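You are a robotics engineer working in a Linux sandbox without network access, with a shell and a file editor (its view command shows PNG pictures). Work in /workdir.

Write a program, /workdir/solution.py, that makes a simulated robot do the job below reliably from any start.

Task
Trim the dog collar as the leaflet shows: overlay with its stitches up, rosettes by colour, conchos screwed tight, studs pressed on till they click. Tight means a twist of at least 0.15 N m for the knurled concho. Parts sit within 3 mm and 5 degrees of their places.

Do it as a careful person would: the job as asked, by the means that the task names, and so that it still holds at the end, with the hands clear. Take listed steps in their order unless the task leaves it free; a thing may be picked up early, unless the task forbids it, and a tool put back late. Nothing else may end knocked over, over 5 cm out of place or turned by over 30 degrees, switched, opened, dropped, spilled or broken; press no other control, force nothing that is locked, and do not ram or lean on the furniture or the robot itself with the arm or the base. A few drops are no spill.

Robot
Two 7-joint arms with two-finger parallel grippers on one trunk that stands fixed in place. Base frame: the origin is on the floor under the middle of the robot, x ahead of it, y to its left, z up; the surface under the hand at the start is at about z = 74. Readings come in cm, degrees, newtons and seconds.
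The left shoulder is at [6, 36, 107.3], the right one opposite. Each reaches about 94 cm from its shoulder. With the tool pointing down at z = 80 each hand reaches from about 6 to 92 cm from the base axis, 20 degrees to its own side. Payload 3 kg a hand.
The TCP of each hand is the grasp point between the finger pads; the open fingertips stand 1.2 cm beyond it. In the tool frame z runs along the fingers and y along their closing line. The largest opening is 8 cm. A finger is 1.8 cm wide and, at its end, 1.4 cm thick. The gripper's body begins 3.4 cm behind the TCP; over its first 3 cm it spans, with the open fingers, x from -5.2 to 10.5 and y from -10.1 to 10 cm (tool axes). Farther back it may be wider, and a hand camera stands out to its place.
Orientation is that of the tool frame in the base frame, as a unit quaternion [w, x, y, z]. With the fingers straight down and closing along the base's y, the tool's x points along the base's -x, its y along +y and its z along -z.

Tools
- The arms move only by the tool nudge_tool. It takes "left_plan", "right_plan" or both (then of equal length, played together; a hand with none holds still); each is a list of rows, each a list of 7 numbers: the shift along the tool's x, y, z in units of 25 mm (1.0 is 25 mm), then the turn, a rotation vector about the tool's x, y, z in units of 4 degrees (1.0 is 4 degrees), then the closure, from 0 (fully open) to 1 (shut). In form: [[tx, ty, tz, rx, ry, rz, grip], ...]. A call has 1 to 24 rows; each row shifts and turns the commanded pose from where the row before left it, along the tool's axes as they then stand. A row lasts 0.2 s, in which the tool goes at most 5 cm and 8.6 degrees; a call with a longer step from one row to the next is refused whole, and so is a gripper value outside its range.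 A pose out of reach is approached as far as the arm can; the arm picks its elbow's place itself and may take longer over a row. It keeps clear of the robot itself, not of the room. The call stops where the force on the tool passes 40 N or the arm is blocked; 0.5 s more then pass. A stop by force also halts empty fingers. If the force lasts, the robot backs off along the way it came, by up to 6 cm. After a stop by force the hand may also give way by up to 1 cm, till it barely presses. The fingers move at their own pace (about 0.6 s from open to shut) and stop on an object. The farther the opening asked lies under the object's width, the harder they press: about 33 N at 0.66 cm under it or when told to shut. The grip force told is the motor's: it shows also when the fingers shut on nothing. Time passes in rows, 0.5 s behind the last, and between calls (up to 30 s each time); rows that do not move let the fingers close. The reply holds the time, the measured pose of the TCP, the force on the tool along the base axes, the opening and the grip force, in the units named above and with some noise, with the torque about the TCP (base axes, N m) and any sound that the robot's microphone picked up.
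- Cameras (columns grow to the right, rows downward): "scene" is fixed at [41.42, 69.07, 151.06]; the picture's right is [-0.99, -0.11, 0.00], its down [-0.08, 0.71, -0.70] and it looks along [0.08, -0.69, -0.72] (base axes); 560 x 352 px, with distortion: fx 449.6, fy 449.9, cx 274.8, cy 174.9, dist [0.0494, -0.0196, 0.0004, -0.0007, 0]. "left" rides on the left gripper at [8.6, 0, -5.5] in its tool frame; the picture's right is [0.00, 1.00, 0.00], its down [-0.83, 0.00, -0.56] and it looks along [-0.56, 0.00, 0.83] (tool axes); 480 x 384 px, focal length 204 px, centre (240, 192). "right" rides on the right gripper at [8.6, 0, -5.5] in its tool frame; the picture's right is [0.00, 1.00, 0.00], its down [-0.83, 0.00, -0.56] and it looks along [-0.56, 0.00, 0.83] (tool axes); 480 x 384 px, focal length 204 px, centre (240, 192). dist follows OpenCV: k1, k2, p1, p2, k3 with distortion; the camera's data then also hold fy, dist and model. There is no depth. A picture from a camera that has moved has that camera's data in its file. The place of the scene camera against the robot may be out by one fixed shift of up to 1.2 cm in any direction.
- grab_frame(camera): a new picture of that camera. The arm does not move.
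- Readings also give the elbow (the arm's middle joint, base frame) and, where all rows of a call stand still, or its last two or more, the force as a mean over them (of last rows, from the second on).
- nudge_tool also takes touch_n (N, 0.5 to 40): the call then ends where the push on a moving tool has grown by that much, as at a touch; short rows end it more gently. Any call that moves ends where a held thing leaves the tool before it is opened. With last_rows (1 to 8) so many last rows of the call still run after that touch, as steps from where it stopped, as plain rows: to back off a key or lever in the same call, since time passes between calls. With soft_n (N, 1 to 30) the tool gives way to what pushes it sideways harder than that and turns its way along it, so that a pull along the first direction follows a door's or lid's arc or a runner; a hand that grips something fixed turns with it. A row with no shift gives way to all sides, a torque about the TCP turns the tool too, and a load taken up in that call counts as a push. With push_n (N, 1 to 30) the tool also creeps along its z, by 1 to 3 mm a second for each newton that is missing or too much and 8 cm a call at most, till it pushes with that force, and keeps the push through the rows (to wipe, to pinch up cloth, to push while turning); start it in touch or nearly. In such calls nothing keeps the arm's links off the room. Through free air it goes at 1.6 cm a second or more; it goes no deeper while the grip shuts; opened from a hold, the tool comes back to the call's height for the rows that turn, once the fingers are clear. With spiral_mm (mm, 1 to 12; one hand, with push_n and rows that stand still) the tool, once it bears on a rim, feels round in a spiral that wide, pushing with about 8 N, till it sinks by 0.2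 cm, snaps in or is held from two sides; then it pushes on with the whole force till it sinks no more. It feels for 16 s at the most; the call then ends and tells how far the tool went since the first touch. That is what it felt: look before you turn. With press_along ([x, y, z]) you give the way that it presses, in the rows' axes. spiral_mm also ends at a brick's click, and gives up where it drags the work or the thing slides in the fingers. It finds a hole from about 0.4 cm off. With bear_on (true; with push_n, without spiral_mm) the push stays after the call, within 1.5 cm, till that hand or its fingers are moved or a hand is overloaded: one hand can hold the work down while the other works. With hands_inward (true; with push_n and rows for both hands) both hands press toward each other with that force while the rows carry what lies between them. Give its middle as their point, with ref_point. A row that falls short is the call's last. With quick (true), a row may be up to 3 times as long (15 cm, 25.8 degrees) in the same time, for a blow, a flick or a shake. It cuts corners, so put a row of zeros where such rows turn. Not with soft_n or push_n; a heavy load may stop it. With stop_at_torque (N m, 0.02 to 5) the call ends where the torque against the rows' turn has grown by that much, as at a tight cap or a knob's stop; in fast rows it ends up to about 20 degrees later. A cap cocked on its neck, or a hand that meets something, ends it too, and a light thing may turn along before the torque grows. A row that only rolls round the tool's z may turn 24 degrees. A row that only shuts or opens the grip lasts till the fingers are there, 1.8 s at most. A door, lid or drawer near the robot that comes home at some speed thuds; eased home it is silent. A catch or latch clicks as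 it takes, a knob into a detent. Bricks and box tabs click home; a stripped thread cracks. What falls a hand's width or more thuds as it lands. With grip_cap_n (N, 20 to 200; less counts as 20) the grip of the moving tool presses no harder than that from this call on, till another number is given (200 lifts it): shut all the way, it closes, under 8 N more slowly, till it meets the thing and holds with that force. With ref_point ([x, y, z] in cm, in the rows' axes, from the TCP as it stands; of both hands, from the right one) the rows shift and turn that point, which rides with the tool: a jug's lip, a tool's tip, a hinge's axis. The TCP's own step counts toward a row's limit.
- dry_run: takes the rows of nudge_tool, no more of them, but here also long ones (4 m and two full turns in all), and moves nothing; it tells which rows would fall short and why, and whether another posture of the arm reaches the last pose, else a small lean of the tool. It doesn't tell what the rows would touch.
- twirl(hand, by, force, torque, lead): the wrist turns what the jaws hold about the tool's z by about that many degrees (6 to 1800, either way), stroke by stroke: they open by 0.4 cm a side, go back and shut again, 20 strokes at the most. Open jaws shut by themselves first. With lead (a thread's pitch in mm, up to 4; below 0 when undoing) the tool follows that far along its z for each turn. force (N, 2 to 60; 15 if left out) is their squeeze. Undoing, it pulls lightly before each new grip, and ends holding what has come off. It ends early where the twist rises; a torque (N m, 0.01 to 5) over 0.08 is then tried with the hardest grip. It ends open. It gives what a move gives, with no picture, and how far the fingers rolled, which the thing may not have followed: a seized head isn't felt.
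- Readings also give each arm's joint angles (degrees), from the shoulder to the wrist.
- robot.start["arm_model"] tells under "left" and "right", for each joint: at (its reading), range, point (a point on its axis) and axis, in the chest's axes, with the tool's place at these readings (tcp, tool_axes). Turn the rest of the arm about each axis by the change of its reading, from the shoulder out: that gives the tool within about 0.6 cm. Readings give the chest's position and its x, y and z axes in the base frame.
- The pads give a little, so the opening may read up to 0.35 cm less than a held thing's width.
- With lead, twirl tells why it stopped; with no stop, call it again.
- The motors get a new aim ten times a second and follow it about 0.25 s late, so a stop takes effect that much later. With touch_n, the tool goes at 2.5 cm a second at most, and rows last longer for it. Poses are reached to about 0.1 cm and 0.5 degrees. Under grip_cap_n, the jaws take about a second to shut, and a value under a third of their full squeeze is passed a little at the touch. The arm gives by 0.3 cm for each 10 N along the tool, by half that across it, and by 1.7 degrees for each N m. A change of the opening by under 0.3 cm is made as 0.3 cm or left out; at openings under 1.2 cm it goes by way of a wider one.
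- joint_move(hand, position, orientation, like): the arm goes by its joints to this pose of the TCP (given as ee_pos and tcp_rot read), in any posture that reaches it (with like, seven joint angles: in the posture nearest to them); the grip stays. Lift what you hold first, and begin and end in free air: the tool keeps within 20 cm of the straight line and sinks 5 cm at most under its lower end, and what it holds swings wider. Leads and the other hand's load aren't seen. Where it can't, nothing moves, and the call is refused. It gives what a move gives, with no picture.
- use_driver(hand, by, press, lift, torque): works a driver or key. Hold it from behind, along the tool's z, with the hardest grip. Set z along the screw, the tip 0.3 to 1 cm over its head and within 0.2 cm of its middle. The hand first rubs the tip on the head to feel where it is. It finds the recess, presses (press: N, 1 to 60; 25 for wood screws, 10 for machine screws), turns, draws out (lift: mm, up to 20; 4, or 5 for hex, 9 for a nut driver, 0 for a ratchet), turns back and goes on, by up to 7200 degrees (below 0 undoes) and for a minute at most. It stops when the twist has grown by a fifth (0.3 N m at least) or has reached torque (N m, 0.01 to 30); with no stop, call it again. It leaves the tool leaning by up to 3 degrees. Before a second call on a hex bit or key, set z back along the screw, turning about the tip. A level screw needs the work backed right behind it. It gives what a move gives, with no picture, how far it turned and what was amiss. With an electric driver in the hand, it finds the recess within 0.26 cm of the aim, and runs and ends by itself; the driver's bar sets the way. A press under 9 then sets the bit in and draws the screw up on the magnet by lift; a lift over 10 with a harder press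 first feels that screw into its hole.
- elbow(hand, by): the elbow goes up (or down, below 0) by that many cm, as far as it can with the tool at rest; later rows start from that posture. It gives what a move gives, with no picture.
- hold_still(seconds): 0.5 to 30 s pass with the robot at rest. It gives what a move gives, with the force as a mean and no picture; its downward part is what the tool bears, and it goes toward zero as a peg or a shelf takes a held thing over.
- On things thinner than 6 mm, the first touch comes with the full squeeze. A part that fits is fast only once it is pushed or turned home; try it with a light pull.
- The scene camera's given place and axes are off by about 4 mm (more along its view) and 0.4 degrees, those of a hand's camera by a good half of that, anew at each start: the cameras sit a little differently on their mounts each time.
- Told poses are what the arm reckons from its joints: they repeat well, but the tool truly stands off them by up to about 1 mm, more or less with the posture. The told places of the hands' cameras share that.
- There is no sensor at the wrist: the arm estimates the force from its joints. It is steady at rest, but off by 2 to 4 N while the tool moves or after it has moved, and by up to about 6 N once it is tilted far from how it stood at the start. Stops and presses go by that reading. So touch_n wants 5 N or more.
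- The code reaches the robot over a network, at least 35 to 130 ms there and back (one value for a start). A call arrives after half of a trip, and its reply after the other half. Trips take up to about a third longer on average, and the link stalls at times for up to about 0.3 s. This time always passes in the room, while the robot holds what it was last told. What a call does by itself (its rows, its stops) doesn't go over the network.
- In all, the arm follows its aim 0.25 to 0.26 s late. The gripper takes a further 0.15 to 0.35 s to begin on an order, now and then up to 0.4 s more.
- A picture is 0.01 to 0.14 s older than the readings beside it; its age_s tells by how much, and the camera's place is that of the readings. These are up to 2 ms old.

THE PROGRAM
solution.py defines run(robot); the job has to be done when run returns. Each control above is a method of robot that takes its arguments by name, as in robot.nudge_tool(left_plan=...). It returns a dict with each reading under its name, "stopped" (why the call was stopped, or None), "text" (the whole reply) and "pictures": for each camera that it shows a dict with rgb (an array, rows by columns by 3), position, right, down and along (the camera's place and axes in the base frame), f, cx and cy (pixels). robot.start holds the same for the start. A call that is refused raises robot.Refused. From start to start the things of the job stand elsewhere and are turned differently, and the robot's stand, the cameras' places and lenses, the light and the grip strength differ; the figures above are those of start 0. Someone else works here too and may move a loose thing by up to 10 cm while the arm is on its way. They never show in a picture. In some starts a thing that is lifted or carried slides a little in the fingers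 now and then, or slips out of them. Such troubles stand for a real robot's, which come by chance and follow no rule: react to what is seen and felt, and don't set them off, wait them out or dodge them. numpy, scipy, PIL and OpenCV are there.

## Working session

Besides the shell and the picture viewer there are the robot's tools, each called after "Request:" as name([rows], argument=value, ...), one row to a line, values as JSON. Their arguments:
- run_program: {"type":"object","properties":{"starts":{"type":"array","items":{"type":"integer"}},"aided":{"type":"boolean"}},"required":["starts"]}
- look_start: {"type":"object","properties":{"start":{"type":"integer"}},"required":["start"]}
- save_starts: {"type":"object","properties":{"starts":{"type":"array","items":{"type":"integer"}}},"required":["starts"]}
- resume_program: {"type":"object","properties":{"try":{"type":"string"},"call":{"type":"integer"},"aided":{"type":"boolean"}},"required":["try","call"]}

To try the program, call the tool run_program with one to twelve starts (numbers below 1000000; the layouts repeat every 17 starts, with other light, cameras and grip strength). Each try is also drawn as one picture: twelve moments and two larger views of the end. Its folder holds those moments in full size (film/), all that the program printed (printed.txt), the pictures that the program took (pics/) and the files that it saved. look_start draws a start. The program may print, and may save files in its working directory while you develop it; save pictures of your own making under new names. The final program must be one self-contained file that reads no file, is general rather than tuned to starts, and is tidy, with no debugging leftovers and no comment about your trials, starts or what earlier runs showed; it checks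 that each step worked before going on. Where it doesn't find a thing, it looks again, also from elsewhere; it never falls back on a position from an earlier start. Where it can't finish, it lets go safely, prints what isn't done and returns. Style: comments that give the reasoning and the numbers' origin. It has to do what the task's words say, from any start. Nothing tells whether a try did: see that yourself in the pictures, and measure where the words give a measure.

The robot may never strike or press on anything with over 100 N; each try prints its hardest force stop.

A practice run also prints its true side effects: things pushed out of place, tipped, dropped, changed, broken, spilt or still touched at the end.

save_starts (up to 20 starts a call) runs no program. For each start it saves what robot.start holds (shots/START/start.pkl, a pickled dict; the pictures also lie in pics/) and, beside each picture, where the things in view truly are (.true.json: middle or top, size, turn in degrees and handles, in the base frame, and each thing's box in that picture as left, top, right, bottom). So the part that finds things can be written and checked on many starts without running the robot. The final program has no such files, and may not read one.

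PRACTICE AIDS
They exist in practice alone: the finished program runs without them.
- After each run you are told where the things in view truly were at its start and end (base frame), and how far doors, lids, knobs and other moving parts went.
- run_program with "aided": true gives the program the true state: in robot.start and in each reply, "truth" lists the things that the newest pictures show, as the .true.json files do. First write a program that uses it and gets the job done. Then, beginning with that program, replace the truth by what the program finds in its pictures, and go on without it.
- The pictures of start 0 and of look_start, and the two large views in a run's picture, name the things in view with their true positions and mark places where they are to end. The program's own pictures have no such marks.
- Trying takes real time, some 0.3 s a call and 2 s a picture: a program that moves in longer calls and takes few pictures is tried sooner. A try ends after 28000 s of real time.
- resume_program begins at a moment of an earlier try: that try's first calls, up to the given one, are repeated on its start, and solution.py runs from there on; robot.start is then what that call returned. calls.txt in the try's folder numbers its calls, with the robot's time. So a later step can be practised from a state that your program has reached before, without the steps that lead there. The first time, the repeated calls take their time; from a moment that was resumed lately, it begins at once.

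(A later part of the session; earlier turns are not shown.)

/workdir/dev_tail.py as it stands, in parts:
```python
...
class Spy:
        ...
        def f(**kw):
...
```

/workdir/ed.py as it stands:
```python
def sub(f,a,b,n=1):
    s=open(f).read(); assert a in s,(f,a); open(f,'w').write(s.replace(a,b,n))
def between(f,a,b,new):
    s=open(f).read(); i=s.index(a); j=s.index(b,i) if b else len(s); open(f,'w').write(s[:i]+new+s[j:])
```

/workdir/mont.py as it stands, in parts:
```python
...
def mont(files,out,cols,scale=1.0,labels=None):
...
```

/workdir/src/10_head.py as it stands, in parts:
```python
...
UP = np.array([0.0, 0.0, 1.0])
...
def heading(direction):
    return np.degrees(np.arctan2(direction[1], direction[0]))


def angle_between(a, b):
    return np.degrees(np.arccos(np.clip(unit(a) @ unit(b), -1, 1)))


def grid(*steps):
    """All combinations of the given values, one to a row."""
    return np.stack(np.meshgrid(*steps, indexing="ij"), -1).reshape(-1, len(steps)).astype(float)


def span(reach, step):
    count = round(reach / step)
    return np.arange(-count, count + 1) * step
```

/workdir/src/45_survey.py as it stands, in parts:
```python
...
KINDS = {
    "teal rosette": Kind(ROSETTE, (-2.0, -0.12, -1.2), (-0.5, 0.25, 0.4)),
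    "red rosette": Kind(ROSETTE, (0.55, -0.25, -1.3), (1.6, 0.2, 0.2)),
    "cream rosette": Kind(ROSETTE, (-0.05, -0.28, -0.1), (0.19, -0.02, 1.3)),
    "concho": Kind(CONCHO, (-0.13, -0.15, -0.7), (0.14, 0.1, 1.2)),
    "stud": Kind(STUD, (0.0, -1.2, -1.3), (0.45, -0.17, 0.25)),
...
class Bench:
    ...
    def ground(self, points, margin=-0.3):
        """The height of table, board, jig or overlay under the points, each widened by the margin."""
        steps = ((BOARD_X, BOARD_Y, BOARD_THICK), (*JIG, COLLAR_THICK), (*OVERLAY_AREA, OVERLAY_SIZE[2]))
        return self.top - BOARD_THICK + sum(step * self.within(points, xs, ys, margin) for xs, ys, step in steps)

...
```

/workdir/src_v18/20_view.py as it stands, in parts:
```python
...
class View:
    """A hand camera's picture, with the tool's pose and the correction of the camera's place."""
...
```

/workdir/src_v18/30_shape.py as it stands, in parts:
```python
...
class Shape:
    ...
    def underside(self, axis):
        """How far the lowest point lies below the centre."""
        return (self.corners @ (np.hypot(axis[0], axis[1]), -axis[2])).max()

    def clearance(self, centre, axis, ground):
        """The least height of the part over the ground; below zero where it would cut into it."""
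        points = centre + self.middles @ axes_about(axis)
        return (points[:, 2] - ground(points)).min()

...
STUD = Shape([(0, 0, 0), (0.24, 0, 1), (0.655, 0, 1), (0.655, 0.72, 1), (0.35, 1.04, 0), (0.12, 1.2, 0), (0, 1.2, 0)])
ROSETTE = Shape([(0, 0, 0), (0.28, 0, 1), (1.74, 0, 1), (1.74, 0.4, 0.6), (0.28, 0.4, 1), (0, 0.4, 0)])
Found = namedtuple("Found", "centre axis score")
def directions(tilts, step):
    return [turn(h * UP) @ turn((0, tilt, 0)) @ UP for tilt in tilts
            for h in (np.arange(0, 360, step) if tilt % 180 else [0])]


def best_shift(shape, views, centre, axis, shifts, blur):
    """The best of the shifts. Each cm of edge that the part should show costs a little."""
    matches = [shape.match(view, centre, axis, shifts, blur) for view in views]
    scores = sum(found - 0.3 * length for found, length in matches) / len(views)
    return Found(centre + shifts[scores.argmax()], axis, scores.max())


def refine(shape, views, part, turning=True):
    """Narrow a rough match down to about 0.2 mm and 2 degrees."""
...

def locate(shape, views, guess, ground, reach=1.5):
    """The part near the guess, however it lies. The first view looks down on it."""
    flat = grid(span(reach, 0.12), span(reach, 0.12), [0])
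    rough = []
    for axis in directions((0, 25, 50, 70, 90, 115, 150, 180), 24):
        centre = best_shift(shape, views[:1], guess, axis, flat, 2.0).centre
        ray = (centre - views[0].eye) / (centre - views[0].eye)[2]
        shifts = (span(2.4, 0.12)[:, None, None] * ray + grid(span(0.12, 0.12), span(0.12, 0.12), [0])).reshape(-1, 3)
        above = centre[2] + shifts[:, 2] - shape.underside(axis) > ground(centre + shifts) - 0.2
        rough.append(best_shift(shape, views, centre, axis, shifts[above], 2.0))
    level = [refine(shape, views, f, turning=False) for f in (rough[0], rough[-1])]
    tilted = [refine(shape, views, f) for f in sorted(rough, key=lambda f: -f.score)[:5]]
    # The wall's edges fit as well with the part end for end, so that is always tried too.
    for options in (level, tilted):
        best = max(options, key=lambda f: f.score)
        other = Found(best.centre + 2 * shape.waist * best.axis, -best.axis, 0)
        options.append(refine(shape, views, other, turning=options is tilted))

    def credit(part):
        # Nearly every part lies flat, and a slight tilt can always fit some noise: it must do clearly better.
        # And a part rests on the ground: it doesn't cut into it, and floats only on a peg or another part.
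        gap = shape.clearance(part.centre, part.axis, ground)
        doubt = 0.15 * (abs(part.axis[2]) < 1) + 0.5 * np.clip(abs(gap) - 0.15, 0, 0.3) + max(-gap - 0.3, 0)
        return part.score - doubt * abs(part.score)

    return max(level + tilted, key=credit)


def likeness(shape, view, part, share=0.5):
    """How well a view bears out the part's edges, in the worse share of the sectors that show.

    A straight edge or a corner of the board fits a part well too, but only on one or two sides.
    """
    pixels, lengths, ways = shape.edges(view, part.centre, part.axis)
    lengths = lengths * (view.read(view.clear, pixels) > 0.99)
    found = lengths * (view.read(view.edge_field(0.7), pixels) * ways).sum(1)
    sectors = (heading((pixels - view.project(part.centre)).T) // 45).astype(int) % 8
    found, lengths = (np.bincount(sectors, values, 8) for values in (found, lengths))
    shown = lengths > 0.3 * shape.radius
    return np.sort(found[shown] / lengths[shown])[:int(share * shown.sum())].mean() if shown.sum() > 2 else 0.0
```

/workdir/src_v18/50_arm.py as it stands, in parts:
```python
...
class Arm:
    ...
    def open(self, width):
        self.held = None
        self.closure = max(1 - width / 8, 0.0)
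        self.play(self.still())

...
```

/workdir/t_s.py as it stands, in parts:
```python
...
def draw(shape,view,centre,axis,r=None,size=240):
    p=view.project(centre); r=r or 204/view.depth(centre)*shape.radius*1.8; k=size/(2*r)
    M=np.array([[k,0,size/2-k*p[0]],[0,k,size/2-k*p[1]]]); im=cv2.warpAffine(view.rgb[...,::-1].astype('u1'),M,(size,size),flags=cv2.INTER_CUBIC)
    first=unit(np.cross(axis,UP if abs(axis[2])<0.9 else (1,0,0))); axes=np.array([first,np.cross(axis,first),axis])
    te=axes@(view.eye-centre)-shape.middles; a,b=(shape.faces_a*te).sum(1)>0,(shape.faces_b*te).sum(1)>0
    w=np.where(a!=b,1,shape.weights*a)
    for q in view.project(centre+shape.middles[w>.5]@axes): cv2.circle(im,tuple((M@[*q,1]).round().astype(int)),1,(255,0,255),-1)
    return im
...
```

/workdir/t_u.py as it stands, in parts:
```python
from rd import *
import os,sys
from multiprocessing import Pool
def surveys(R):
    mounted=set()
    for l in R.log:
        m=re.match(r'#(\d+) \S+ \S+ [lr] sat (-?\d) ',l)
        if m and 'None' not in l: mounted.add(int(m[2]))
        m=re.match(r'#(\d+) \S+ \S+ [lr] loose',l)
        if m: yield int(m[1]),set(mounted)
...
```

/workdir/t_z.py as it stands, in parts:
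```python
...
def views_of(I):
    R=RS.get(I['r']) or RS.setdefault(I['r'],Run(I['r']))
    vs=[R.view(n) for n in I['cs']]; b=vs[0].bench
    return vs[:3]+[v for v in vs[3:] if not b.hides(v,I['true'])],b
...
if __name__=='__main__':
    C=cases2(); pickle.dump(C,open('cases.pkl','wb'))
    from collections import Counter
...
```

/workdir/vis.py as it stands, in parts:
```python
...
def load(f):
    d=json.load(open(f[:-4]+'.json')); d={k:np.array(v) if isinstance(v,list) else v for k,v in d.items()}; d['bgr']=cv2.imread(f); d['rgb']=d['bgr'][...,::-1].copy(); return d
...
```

View /workdir/view/a.png

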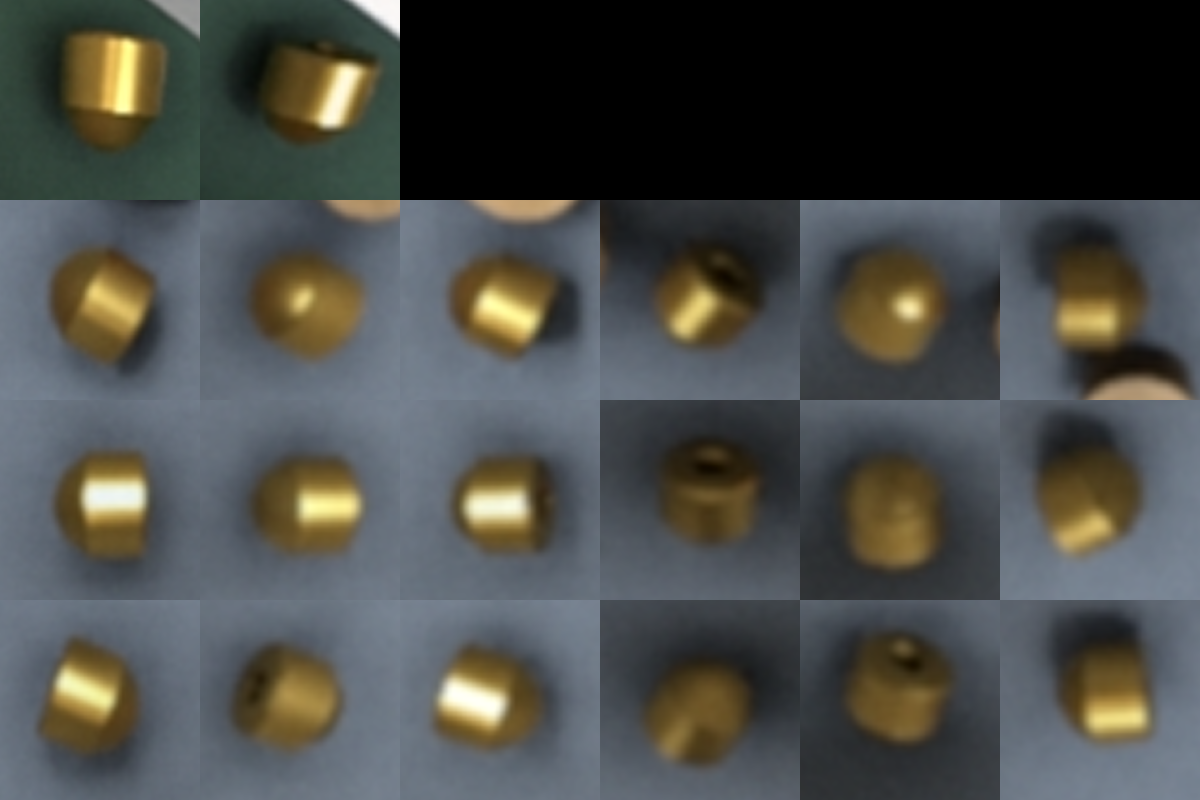

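```bash
cd /workdir && cat > t_v.py <<'EOF'
from t_z import *
from multiprocessing import Pool
C=pickle.load(open('cases.pkl','rb'))
S=[I for I in C if I['kind']=='stud' and I['ttilt']>5 and I['r']>'015']
def one(I):
    vs,b=views_of(I); sh=grid(*[span(0.16,0.08)]*3)
    T=max((best_shift(STUD,vs,I['true'],a,sh,1.0) for a in directions([I['ttilt']],10)),key=lambda f:f.score)
    T=refine(STUD,vs,T,turning=False)
    F=locate(STUD,vs,I['true']+(0.2,-0.2,0.1),b.ground)
    return I,T,F
with Pool(2) as P: X=P.map(one,S)
ims=[]
for I,T,F in X:
    print(I['r'][9:],I['n'],I['k'],'true %d yaw %d hd %.0f sc %.2f'%(I['ttilt'],I['tyaw'],heading(T.axis),T.score),(T.centre-I['true']).round(2),'found %.0f sc %.2f'%(angle_between(F.axis,UP),F.score))
for I,T,F in X[2:5:2]:
    vs,b=views_of(I); ims+=[draw(STUD,v,T.centre,T.axis,size=220) for v in vs]+[draw(STUD,v,F.centre,F.axis,size=220) for v in vs]
mont(ims,'view/a.png',6,1.0)
EOF
time python3 t_v.py
```

```text
104 433 6 true 90 yaw -65 hd 20 sc 3.92 [-0.06  0.09  0.03] found 92 sc 4.49
24 1224 3 true 127 yaw -108 hd 70 sc 3.81 [ 0.    0.   -0.06] found 0 sc 3.76
24 1279 6 true 90 yaw 60 hd 150 sc 3.28 [-0.08  0.   -0.05] found 27 sc 3.94
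24 1319 6 true 153 yaw 147 hd -150 sc 5.76 [-0.08 -0.06 -0.12] found 158 sc 5.94
24 1360 6 true 90 yaw 92 hd 180 sc 3.65 [-0.03 -0.01 -0.03] found 25 sc 3.84
24 1400 6 true 153 yaw 140 hd -150 sc 5.26 [-0.02 -0.09 -0.16] found 156 sc 5.55
24 1441 6 true 90 yaw 92 hd 180 sc 3.75 [-0.06 -0.08  0.  ] found 25 sc 3.94
24 1481 6 true 90 yaw 113 hd -160 sc 4.21 [-0.09 -0.08 -0.06] found 32 sc 3.63
24 1586 6 true 90 yaw -113 hd -20 sc 4.18 [-0.03 -0.04 -0.03] found 0 sc 3.09
24 1679 6 true 90 yaw -153 hd 120 sc 3.49 [ 0.   -0.02 -0.06] found 0 sc 3.67
25 1311 6 true 126 yaw -139 hd 110 sc 3.88 [-0.02 -0.13 -0.06] found 125 sc 3.96
25 1504 3 true 90 yaw -91 hd 180 sc 5.22 [-0.03 -0.18 -0.03] found 0 sc 3.38
25 1847 6 true 90 yaw 116 hd -150 sc 5.50 [-0.08 -0.06  0.06] found 28 sc 3.98
25 1887 6 true 90 yaw 115 hd -150 sc 5.28 [-0.08 -0.02  0.05] found 32 sc 4.17
25 2027 6 true 124 yaw -39 hd 0 sc 6.28 [0.   0.06 0.02] found 125 sc 6.49
25 2081 6 true 90 yaw -104 hd -10 sc 5.12 [0.   0.06 0.02] found 0 sc 3.44
25 2137 6 true 90 yaw -84 hd 10 sc 2.80 [0.   0.07 0.03] found 18 sc 1.95
25 2179 6 true 90 yaw 46 hd 140 sc 4.54 [-0.06  0.06  0.02] found 151 sc 4.76
25 2220 6 true 90 yaw -38 hd 50 sc 5.84 [0.   0.06 0.02] found 27 sc 4.92
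25 2261 6 true 90 yaw 89 hd 180 sc 5.52 [-0.06  0.02  0.03] found 23 sc 4.33
25 2301 6 true 90 yaw -90 hd 180 sc 5.26 [-0.1   0.02  0.03] found 22 sc 4.21
25 2341 6 true 90 yaw -91 hd 180 sc 5.22 [-0.09  0.03  0.03] found 23 sc 4.29
25 2399 6 true 90 yaw 91 hd 180 sc 5.48 [-0.06  0.06  0.02] found 0 sc 3.70
25 2439 6 true 90 yaw 90 hd 180 sc 5.55 [-0.08  0.    0.02] found 156 sc 4.45
25 2559 6 true 90 yaw -96 hd 170 sc 4.96 [-0.06  0.03  0.02] found 0 sc 3.59
25 2599 6 true 90 yaw -89 hd 180 sc 5.70 [-0.09  0.06  0.02] found 17 sc 3.86
25 2647 3 true 90 yaw 112 hd -160 sc 7.28 [-0.03  0.05 -0.03] found 19 sc 5.58
25 2718 6 true 90 yaw 90 hd 180 sc 2.56 [-0.08 -0.01  0.03] found 27 sc 1.90
25 2763 6 true 153 yaw 112 hd 180 sc 5.23 [-0.05  0.   -0.02] found 154 sc 5.24
25 2808 6 true 90 yaw 90 hd 0 sc 3.61 [ 0.   -0.02 -0.02] found 43 sc 2.44
29 1297 6 true 28 yaw -58 hd -140 sc 2.28 [-0.06  0.08  0.  ] found 26 sc 2.43
29 1342 6 true 90 yaw -65 hd -160 sc 3.94 [-0.13  0.05 -0.02] found 86 sc 4.44
29 1689 6 true 90 yaw 140 hd -130 sc 4.50 [-0.06  0.05  0.  ] found 0 sc 2.88
29 1746 6 true 127 yaw -124 hd -10 sc 3.40 [-0.08 -0.02  0.  ] found 127 sc 3.62
29 1791 6 true 153 yaw -127 hd -30 sc 5.17 [-0.06  0.07 -0.06] found 151 sc 5.19
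29 1836 6 true 85 yaw -65 hd -160 sc 2.82 [-0.16  0.1   0.  ] found 32 sc 1.85
29 1931 6 true 90 yaw -36 hd -130 sc 5.55 [-0.1  -0.01  0.  ] found 89 sc 5.79
29 2018 6 true 90 yaw 180 hd -90 sc 5.10 [-0.11  0.04 -0.02] found 0 sc 3.14
real	0m21.333s
user	0m38.868s
sys	0m1.345s
```

View /workdir/view/a.png

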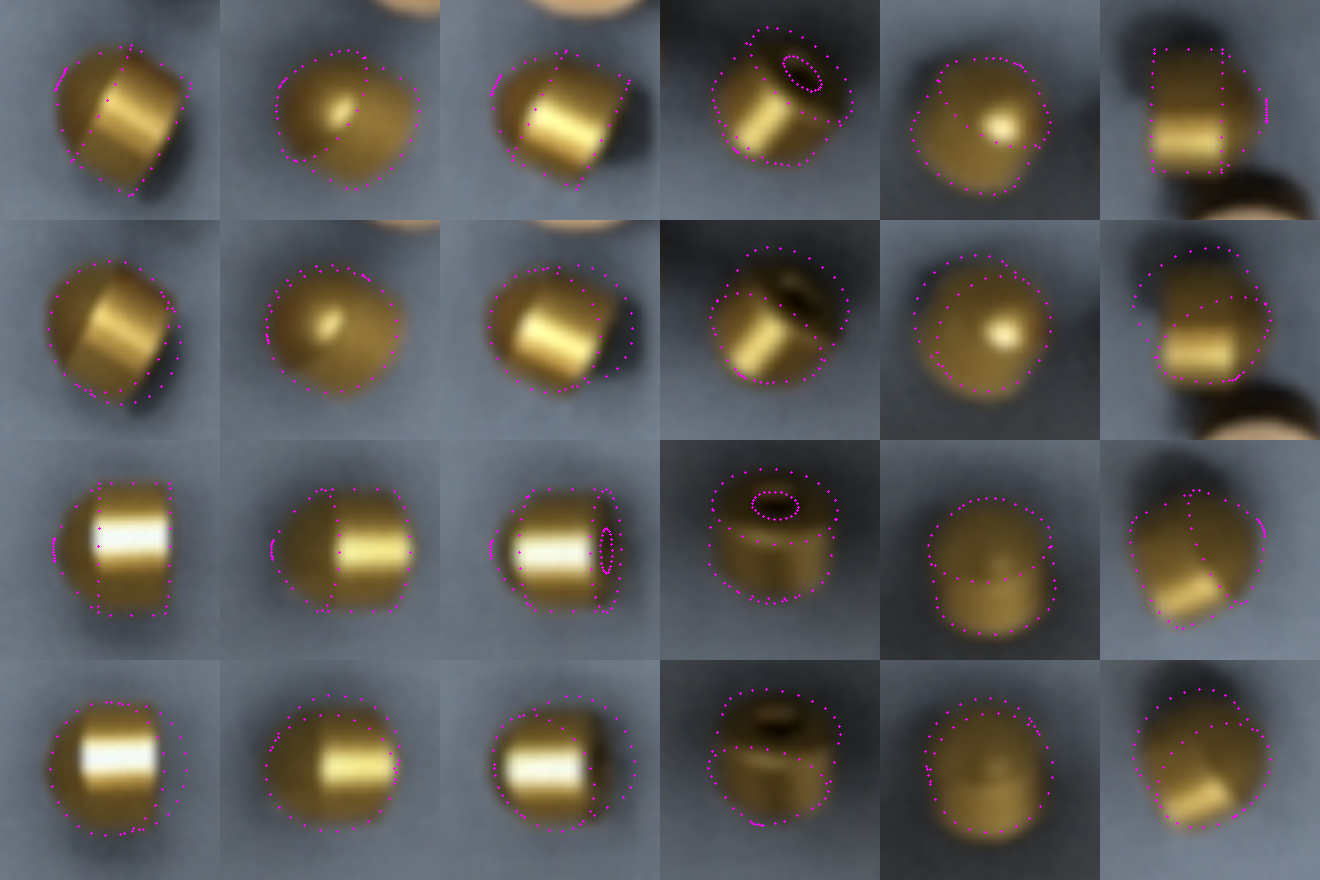

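```bash
cd /workdir && python3 - <<'EOF'
from ed import *
f='src/30_shape.py'
between(f,'def locate(','def likeness(','''def best_of(parts):
    return max(parts, key=lambda part: part.score)


def locate(shape, views, guess, ground, reach=1.5):
    """The part near the guess, however it lies. The first view looks down on it."""
    flat, near = grid(span(reach, 0.12), span(reach, 0.12), [0]), grid(*[span(0.2, 0.1)] * 3)
    rough = []
    for axis in directions((0, 25, 50, 70, 90, 125, 153, 180), 20):
        centre = best_shift(shape, views[:1], guess, axis, flat, 2.0).centre
        ray = (centre - views[0].eye) / (centre - views[0].eye)[2]
        shifts = (span(2.4, 0.12)[:, None, None] * ray + grid(span(0.12, 0.12), span(0.12, 0.12), [0])).reshape(-1, 3)
        above = centre[2] + shifts[:, 2] - shape.underside(axis) > ground(centre + shifts) - 0.2
        rough.append(best_shift(shape, views, centre, axis, shifts[above], 2.0))
    # Blurred edges tell the place well, but it takes sharper ones to tell how a stubby part lies.
    place = best_of(rough).centre
    rough = [best_of(best_shift(shape, views, centre, f.axis, near, 1.0) for centre in (f.centre, place)) for f in rough]
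    on_side = best_of(f for f in rough if abs(f.axis[2]) < 0.01)
    level = [refine(shape, views, f, turning=False) for f in (rough[0], rough[-1])]
    tilted = [refine(shape, views, f) for f in sorted(rough, key=lambda f: -f.score)[:5] + [on_side]]
    # The wall's edges fit as well with the part end for end, so that is always tried too.
    for options in (level, tilted):
        best = best_of(options)
        other = Found(best.centre + 2 * shape.waist * best.axis, -best.axis, 0)
        options.append(refine(shape, views, other, turning=options is tilted))

    def credit(part):
        # A slight tilt can always fit some noise. But only its side, its dome or something to lean on keep a
        # part from standing level, so any other tilt must do clearly better, and far better on even ground.
        tilt = angle_between(part.axis, UP)
        even = np.ptp(ground(part.centre + (shape.radius + 0.8) * CIRCLE)) == 0
        rolling = shape is not ROSETTE and (abs(tilt - 90) < 7 or tilt > 120)
        doubt = 0 if abs(part.axis[2]) == 1 else DA if rolling else DC if even else DB
        # And a part rests on the ground: it doesn't cut into it, and floats only on a peg or another part.
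        gap = shape.clearance(part.centre, part.axis, ground)
        doubt += 0.5 * np.clip(abs(gap) - 0.15, 0, 0.3) + max(-gap - 0.3, 0)
        return part.score - doubt * abs(part.score)

    global LAST; LAST = level + tilted
    return max(level + tilted, key=credit)

DA,DB,DC=0.05,0.15,0.3

''')
sub(f,'''def best_shift(''','''CIRCLE = np.array(directions([90], 30))


def best_shift(''')
EOF
cat > t_v.py <<'EOF'
from t_z import *
from multiprocessing import Pool
import sys
C=pickle.load(open('cases.pkl','rb'))
C=[I for i,I in enumerate(C) if I['r']>'015' and (I['ttilt']>5 or I['k']>3 or i%int(sys.argv[2])==0)]
def one(I):
    vs,b=views_of(I); shape=KINDS[I['kind']].shape; out=[]
    for V in ([vs[:3],vs] if I['k']>3 else [vs]):
        F=locate(shape,V,I['true']+(0.2,-0.2,0.1),b.ground)
        out.append((tuple(F),[(angle_between(f.axis,UP),f.score,shape.clearance(f.centre,f.axis,b.ground),np.ptp(b.ground(f.centre+(shape.radius+0.8)*CIRCLE))==0,np.linalg.norm(f.centre-I['true'])) for f in locate.__globals__['LAST']]))
    return I,out
with Pool(2) as P: X=P.map(one,C)
pickle.dump(X,open(sys.argv[1],'wb'))
EOF
cat > t_e.py <<'EOF'
import pickle,sys,numpy as np
X=pickle.load(open(sys.argv[1],'rb'))
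def ev(DA,DB,DC,show=False):
    bad=[0,0]
    for I,out in X:
        ros='ros' in I['kind']; r=[]
        for F,opts in out:
            def cr(o):
                t,s,g,even,_=o; d=0 if t in(0,180) or min(t,180-t)<0.01 else DA if not ros and (abs(t-90)<7 or t>120) else DC if even else DB
                return s-(d+.5*np.clip(abs(g)-.15,0,.3)+max(-g-.3,0))*abs(s)
            o=max(opts,key=cr); t=min(o[0],180-o[0]) if ros else o[0]
            tr=[q for q in opts if abs((min(q[0],180-q[0]) if ros else q[0])-I['ttilt'])<9]
            r.append((t,o[1],max([q[1] for q in tr]+[0]),o[4]))
        first=r[0][0]<12 and I['ttilt']>14; last=abs(r[-1][0]-I['ttilt'])>12 and (len(r)>1 or first) or r[-1][3]>.4
        bad[0]+=first; bad[1]+=last
        if show and (first or last or r[0][0]>12 and I['ttilt']<5): print(I['r'],I['n'],I['kind'],I['ttilt'],[tuple(np.round(x,2).tolist()) for x in r])
    return bad
print(len(X),ev(.05,.15,.3,True))
for a in (0,.05,.1,.15): print(a,[ev(a,.15,c) for c in (.15,.25,.35)])
EOF
time python3 t_v.py loc1.pkl 3; python3 t_e.py loc1.pkl
```

```text
016_start102 245 concho 45.0 [(132.99, 8.12, 8.95, 0.34), (132.53, 8.42, 9.25, 0.37)]
016_start12 1017 stud 0.0 [(180.0, 3.81, 3.61, 0.4), (0.0, 3.94, 3.97, 0.14)]
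016_start5 146 concho 53.0 [(125.65, 7.65, 8.11, 0.35), (126.61, 8.2, 8.2, 0.39)]
017_start35 608 concho 44.0 [(50.0, 7.23, 7.23, 0.12), (136.25, 7.51, 8.26, 0.36)]
017_start41 616 concho 0.0 [(180.0, 7.17, 7.4, 0.43), (180.0, 6.57, 7.15, 0.44)]
017_start41 664 concho 14.0 [(166.66, 8.25, 8.46, 0.41), (166.44, 6.56, 6.91, 0.42)]
017_start41 687 concho 14.0 [(168.37, 9.37, 9.41, 0.4)]
018_start35 444 concho 31.0 [(30.97, 9.24, 9.24, 0.16), (148.36, 8.1, 8.27, 0.46)]
018_start35 597 concho 46.0 [(50.0, 7.49, 7.49, 0.11), (136.25, 7.15, 7.85, 0.38)]
019_start24 1178 stud 0.0 [(154.57, 5.3, 3.49, 0.3), (0.0, 3.77, 3.98, 0.08)]
019_start24 1224 stud 127.0 [(0.0, 3.75, 3.41, 0.15)]
019_start24 1279 stud 90.0 [(150.97, 6.31, 5.34, 0.42), (149.5, 4.38, 3.69, 0.42)]
019_start24 1679 stud 90.0 [(151.38, 6.58, 4.34, 0.47), (0.0, 3.67, 3.52, 0.15)]
019_start25 793 concho 16.0 [(15.97, 7.42, 7.42, 0.14), (163.31, 7.32, 8.11, 0.45)]
019_start25 870 concho 16.0 [(163.18, 9.09, 9.67, 0.44), (163.18, 7.72, 7.63, 0.46)]
019_start25 935 concho 13.0 [(14.49, 9.31, 9.31, 0.2), (166.09, 7.52, 7.39, 0.45)]
019_start25 1030 concho 11.0 [(167.56, 9.73, 9.98, 0.47)]
019_start29 687 concho 29.0 [(28.6, 6.17, 6.17, 0.08), (149.9, 5.86, 6.3, 0.47)]
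019_start29 957 concho 20.0 [(21.29, 7.74, 7.74, 0.06), (159.81, 7.48, 8.02, 0.38)]
168 [np.int64(1), np.int64(17)]
0 [[np.int64(1), np.int64(17)], [np.int64(1), np.int64(17)], [np.int64(1), np.int64(17)]]
0.05 [[np.int64(1), np.int64(17)], [np.int64(1), np.int64(17)], [np.int64(1), np.int64(17)]]
0.1 [[np.int64(1), np.int64(10)], [np.int64(1), np.int64(10)], [np.int64(1), np.int64(10)]]
0.15 [[np.int64(1), np.int64(5)], [np.int64(2), np.int64(7)], [np.int64(2), np.int64(7)]]
real	2m56.884s
user	5m1.500s
sys	0m4.976s
```

```bash
cd /workdir && cat > t_e.py <<'EOF'
import pickle,sys,numpy as np
X=pickle.load(open(sys.argv[1],'rb'))
def ev(DA,DD,DC,show=False,DB=.15):
    bad=[0,0,0]
    for I,out in X:
        ros='ros' in I['kind']; r=[]
        for F,opts in out:
            def cr(o):
                t,s,g,even,_=o; d=0 if t in(0,180) or min(t,180-t)<0.01 else DA if not ros and abs(t-90)<7 else DD if I['kind']=='stud' and t>120 else DC if even else DB
                return s-(d+.5*np.clip(abs(g)-.15,0,.3)+max(-g-.3,0))*abs(s)
            o=max(opts,key=cr); t=min(o[0],180-o[0]) if ros else o[0]
            tr=[q for q in opts if abs((min(q[0],180-q[0]) if ros else q[0])-I['ttilt'])<9]
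            r.append((t,o[1],max([q[1] for q in tr]+[0]),o[4]))
        first=r[0][0]<12 and I['ttilt']>14; last=abs(r[-1][0]-I['ttilt'])>12 and (len(r)>1 or first) or r[-1][3]>.4
        bad[0]+=int(first); bad[1]+=int(last); bad[2]+=int(r[0][0]>12 and I['ttilt']<5)
        if show and (first or last or r[0][0]>12 and I['ttilt']<5): print(I['r'],I['n'],I['kind'],I['ttilt'],[tuple(np.round(x,2).tolist()) for x in r])
    return bad
print(len(X),ev(.05,.15,.3,True))
for a in (0,.05,.1): print(a,[ev(a,d,c) for d in (.15,.25) for c in (.15,.3)])
EOF
python3 t_e.py loc1.pkl
python3 - <<'EOF'
from ed import *
sub('t_v.py',"C=[I for i,I in enumerate(C) if I['r']>'015' and","""import os
K=float(os.environ.get('K',0)); _ef=View.edge_field
def ef(self,blur):
    if not self._fields:
        L=np.log(self.rgb+25); old=self.rgb; self.rgb=np.exp(L+K*(L-L.mean(-1,keepdims=True)))-25; _ef(self,0); self.rgb=old
    return _ef(self,blur)
View.edge_field=ef
C=[I for i,I in enumerate(C) if I['r']>'015' and os.environ.get('KIND','') in I['kind'] and""")
EOF
for k in 1.5 4; do K=$k KIND=stud python3 t_v.py loc2.pkl 3; python3 t_e.py loc2.pkl; done
```

```text
016_start12 1017 stud 0.0 [(180.0, 3.81, 3.61, 0.4), (0.0, 3.94, 3.97, 0.14)]
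016_start5 146 concho 53.0 [(54.79, 8.11, 8.11, 0.1), (126.61, 8.2, 8.2, 0.39)]
017_start41 616 concho 0.0 [(180.0, 7.17, 7.4, 0.43), (180.0, 6.57, 7.15, 0.44)]
017_start41 687 concho 14.0 [(180.0, 7.61, 9.41, 0.5)]
019_start24 1178 stud 0.0 [(154.57, 5.3, 3.49, 0.3), (0.0, 3.77, 3.98, 0.08)]
019_start24 1224 stud 127.0 [(0.0, 3.75, 3.41, 0.15)]
019_start24 1279 stud 90.0 [(150.97, 6.31, 5.34, 0.42), (149.5, 4.38, 3.69, 0.42)]
019_start24 1679 stud 90.0 [(0.0, 4.63, 4.34, 0.19), (0.0, 3.67, 3.52, 0.15)]
168 [2, 6, 3]
0 [[1, 5, 3], [2, 6, 3], [1, 5, 3], [3, 6, 3]]
0.05 [[1, 5, 3], [2, 6, 3], [1, 5, 3], [3, 6, 3]]
0.1 [[1, 5, 3], [2, 6, 3], [1, 5, 3], [3, 6, 3]]
016_start12 1017 stud 0.0 [(180.0, 4.58, 4.38, 0.4), (0.0, 4.59, 4.59, 0.15)]
019_start24 1178 stud 0.0 [(150.07, 6.68, 5.05, 0.37), (0.0, 5.05, 5.05, 0.07)]
019_start24 1224 stud 127.0 [(0.0, 4.92, 0.0, 0.2)]
019_start24 1279 stud 90.0 [(152.28, 7.25, 5.89, 0.45), (154.55, 5.73, 5.13, 0.36)]
019_start24 1679 stud 90.0 [(0.0, 5.16, 5.27, 0.14), (0.0, 4.44, 4.45, 0.16)]
71 [2, 3, 2]
0 [[1, 3, 2], [1, 2, 2], [1, 3, 1], [2, 2, 1]]
0.05 [[1, 3, 2], [2, 3, 2], [1, 3, 1], [3, 3, 1]]
0.1 [[1, 3, 2], [3, 3, 2], [1, 3, 1], [5, 3, 1]]
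016_start12 1017 stud 0.0 [(180.0, 4.94, 4.81, 0.42), (0.0, 4.81, 4.81, 0.15)]
019_start24 1224 stud 127.0 [(0.0, 5.33, 0.0, 0.22)]
019_start24 1279 stud 90.0 [(0.0, 5.36, 6.01, 0.05), (154.71, 6.1, 5.65, 0.35)]
019_start24 1360 stud 90.0 [(0.0, 4.98, 4.78, 0.12), (93.74, 5.02, 5.02, 0.06)]
019_start24 1441 stud 90.0 [(0.0, 5.05, 4.84, 0.12), (93.23, 5.15, 5.15, 0.11)]
019_start24 1679 stud 90.0 [(0.0, 5.36, 5.51, 0.14), (0.0, 4.74, 4.83, 0.16)]
019_start25 2179 stud 90.0 [(152.41, 7.89, 0.0, 0.35), (152.61, 6.12, 0.0, 0.26)]
71 [5, 4, 1]
0 [[1, 3, 1], [4, 3, 1], [1, 4, 1], [5, 3, 1]]
0.05 [[1, 3, 1], [5, 4, 1], [1, 4, 1], [7, 4, 1]]
0.1 [[1, 5, 1], [5, 5, 1], [1, 6, 1], [7, 4, 1]]
```

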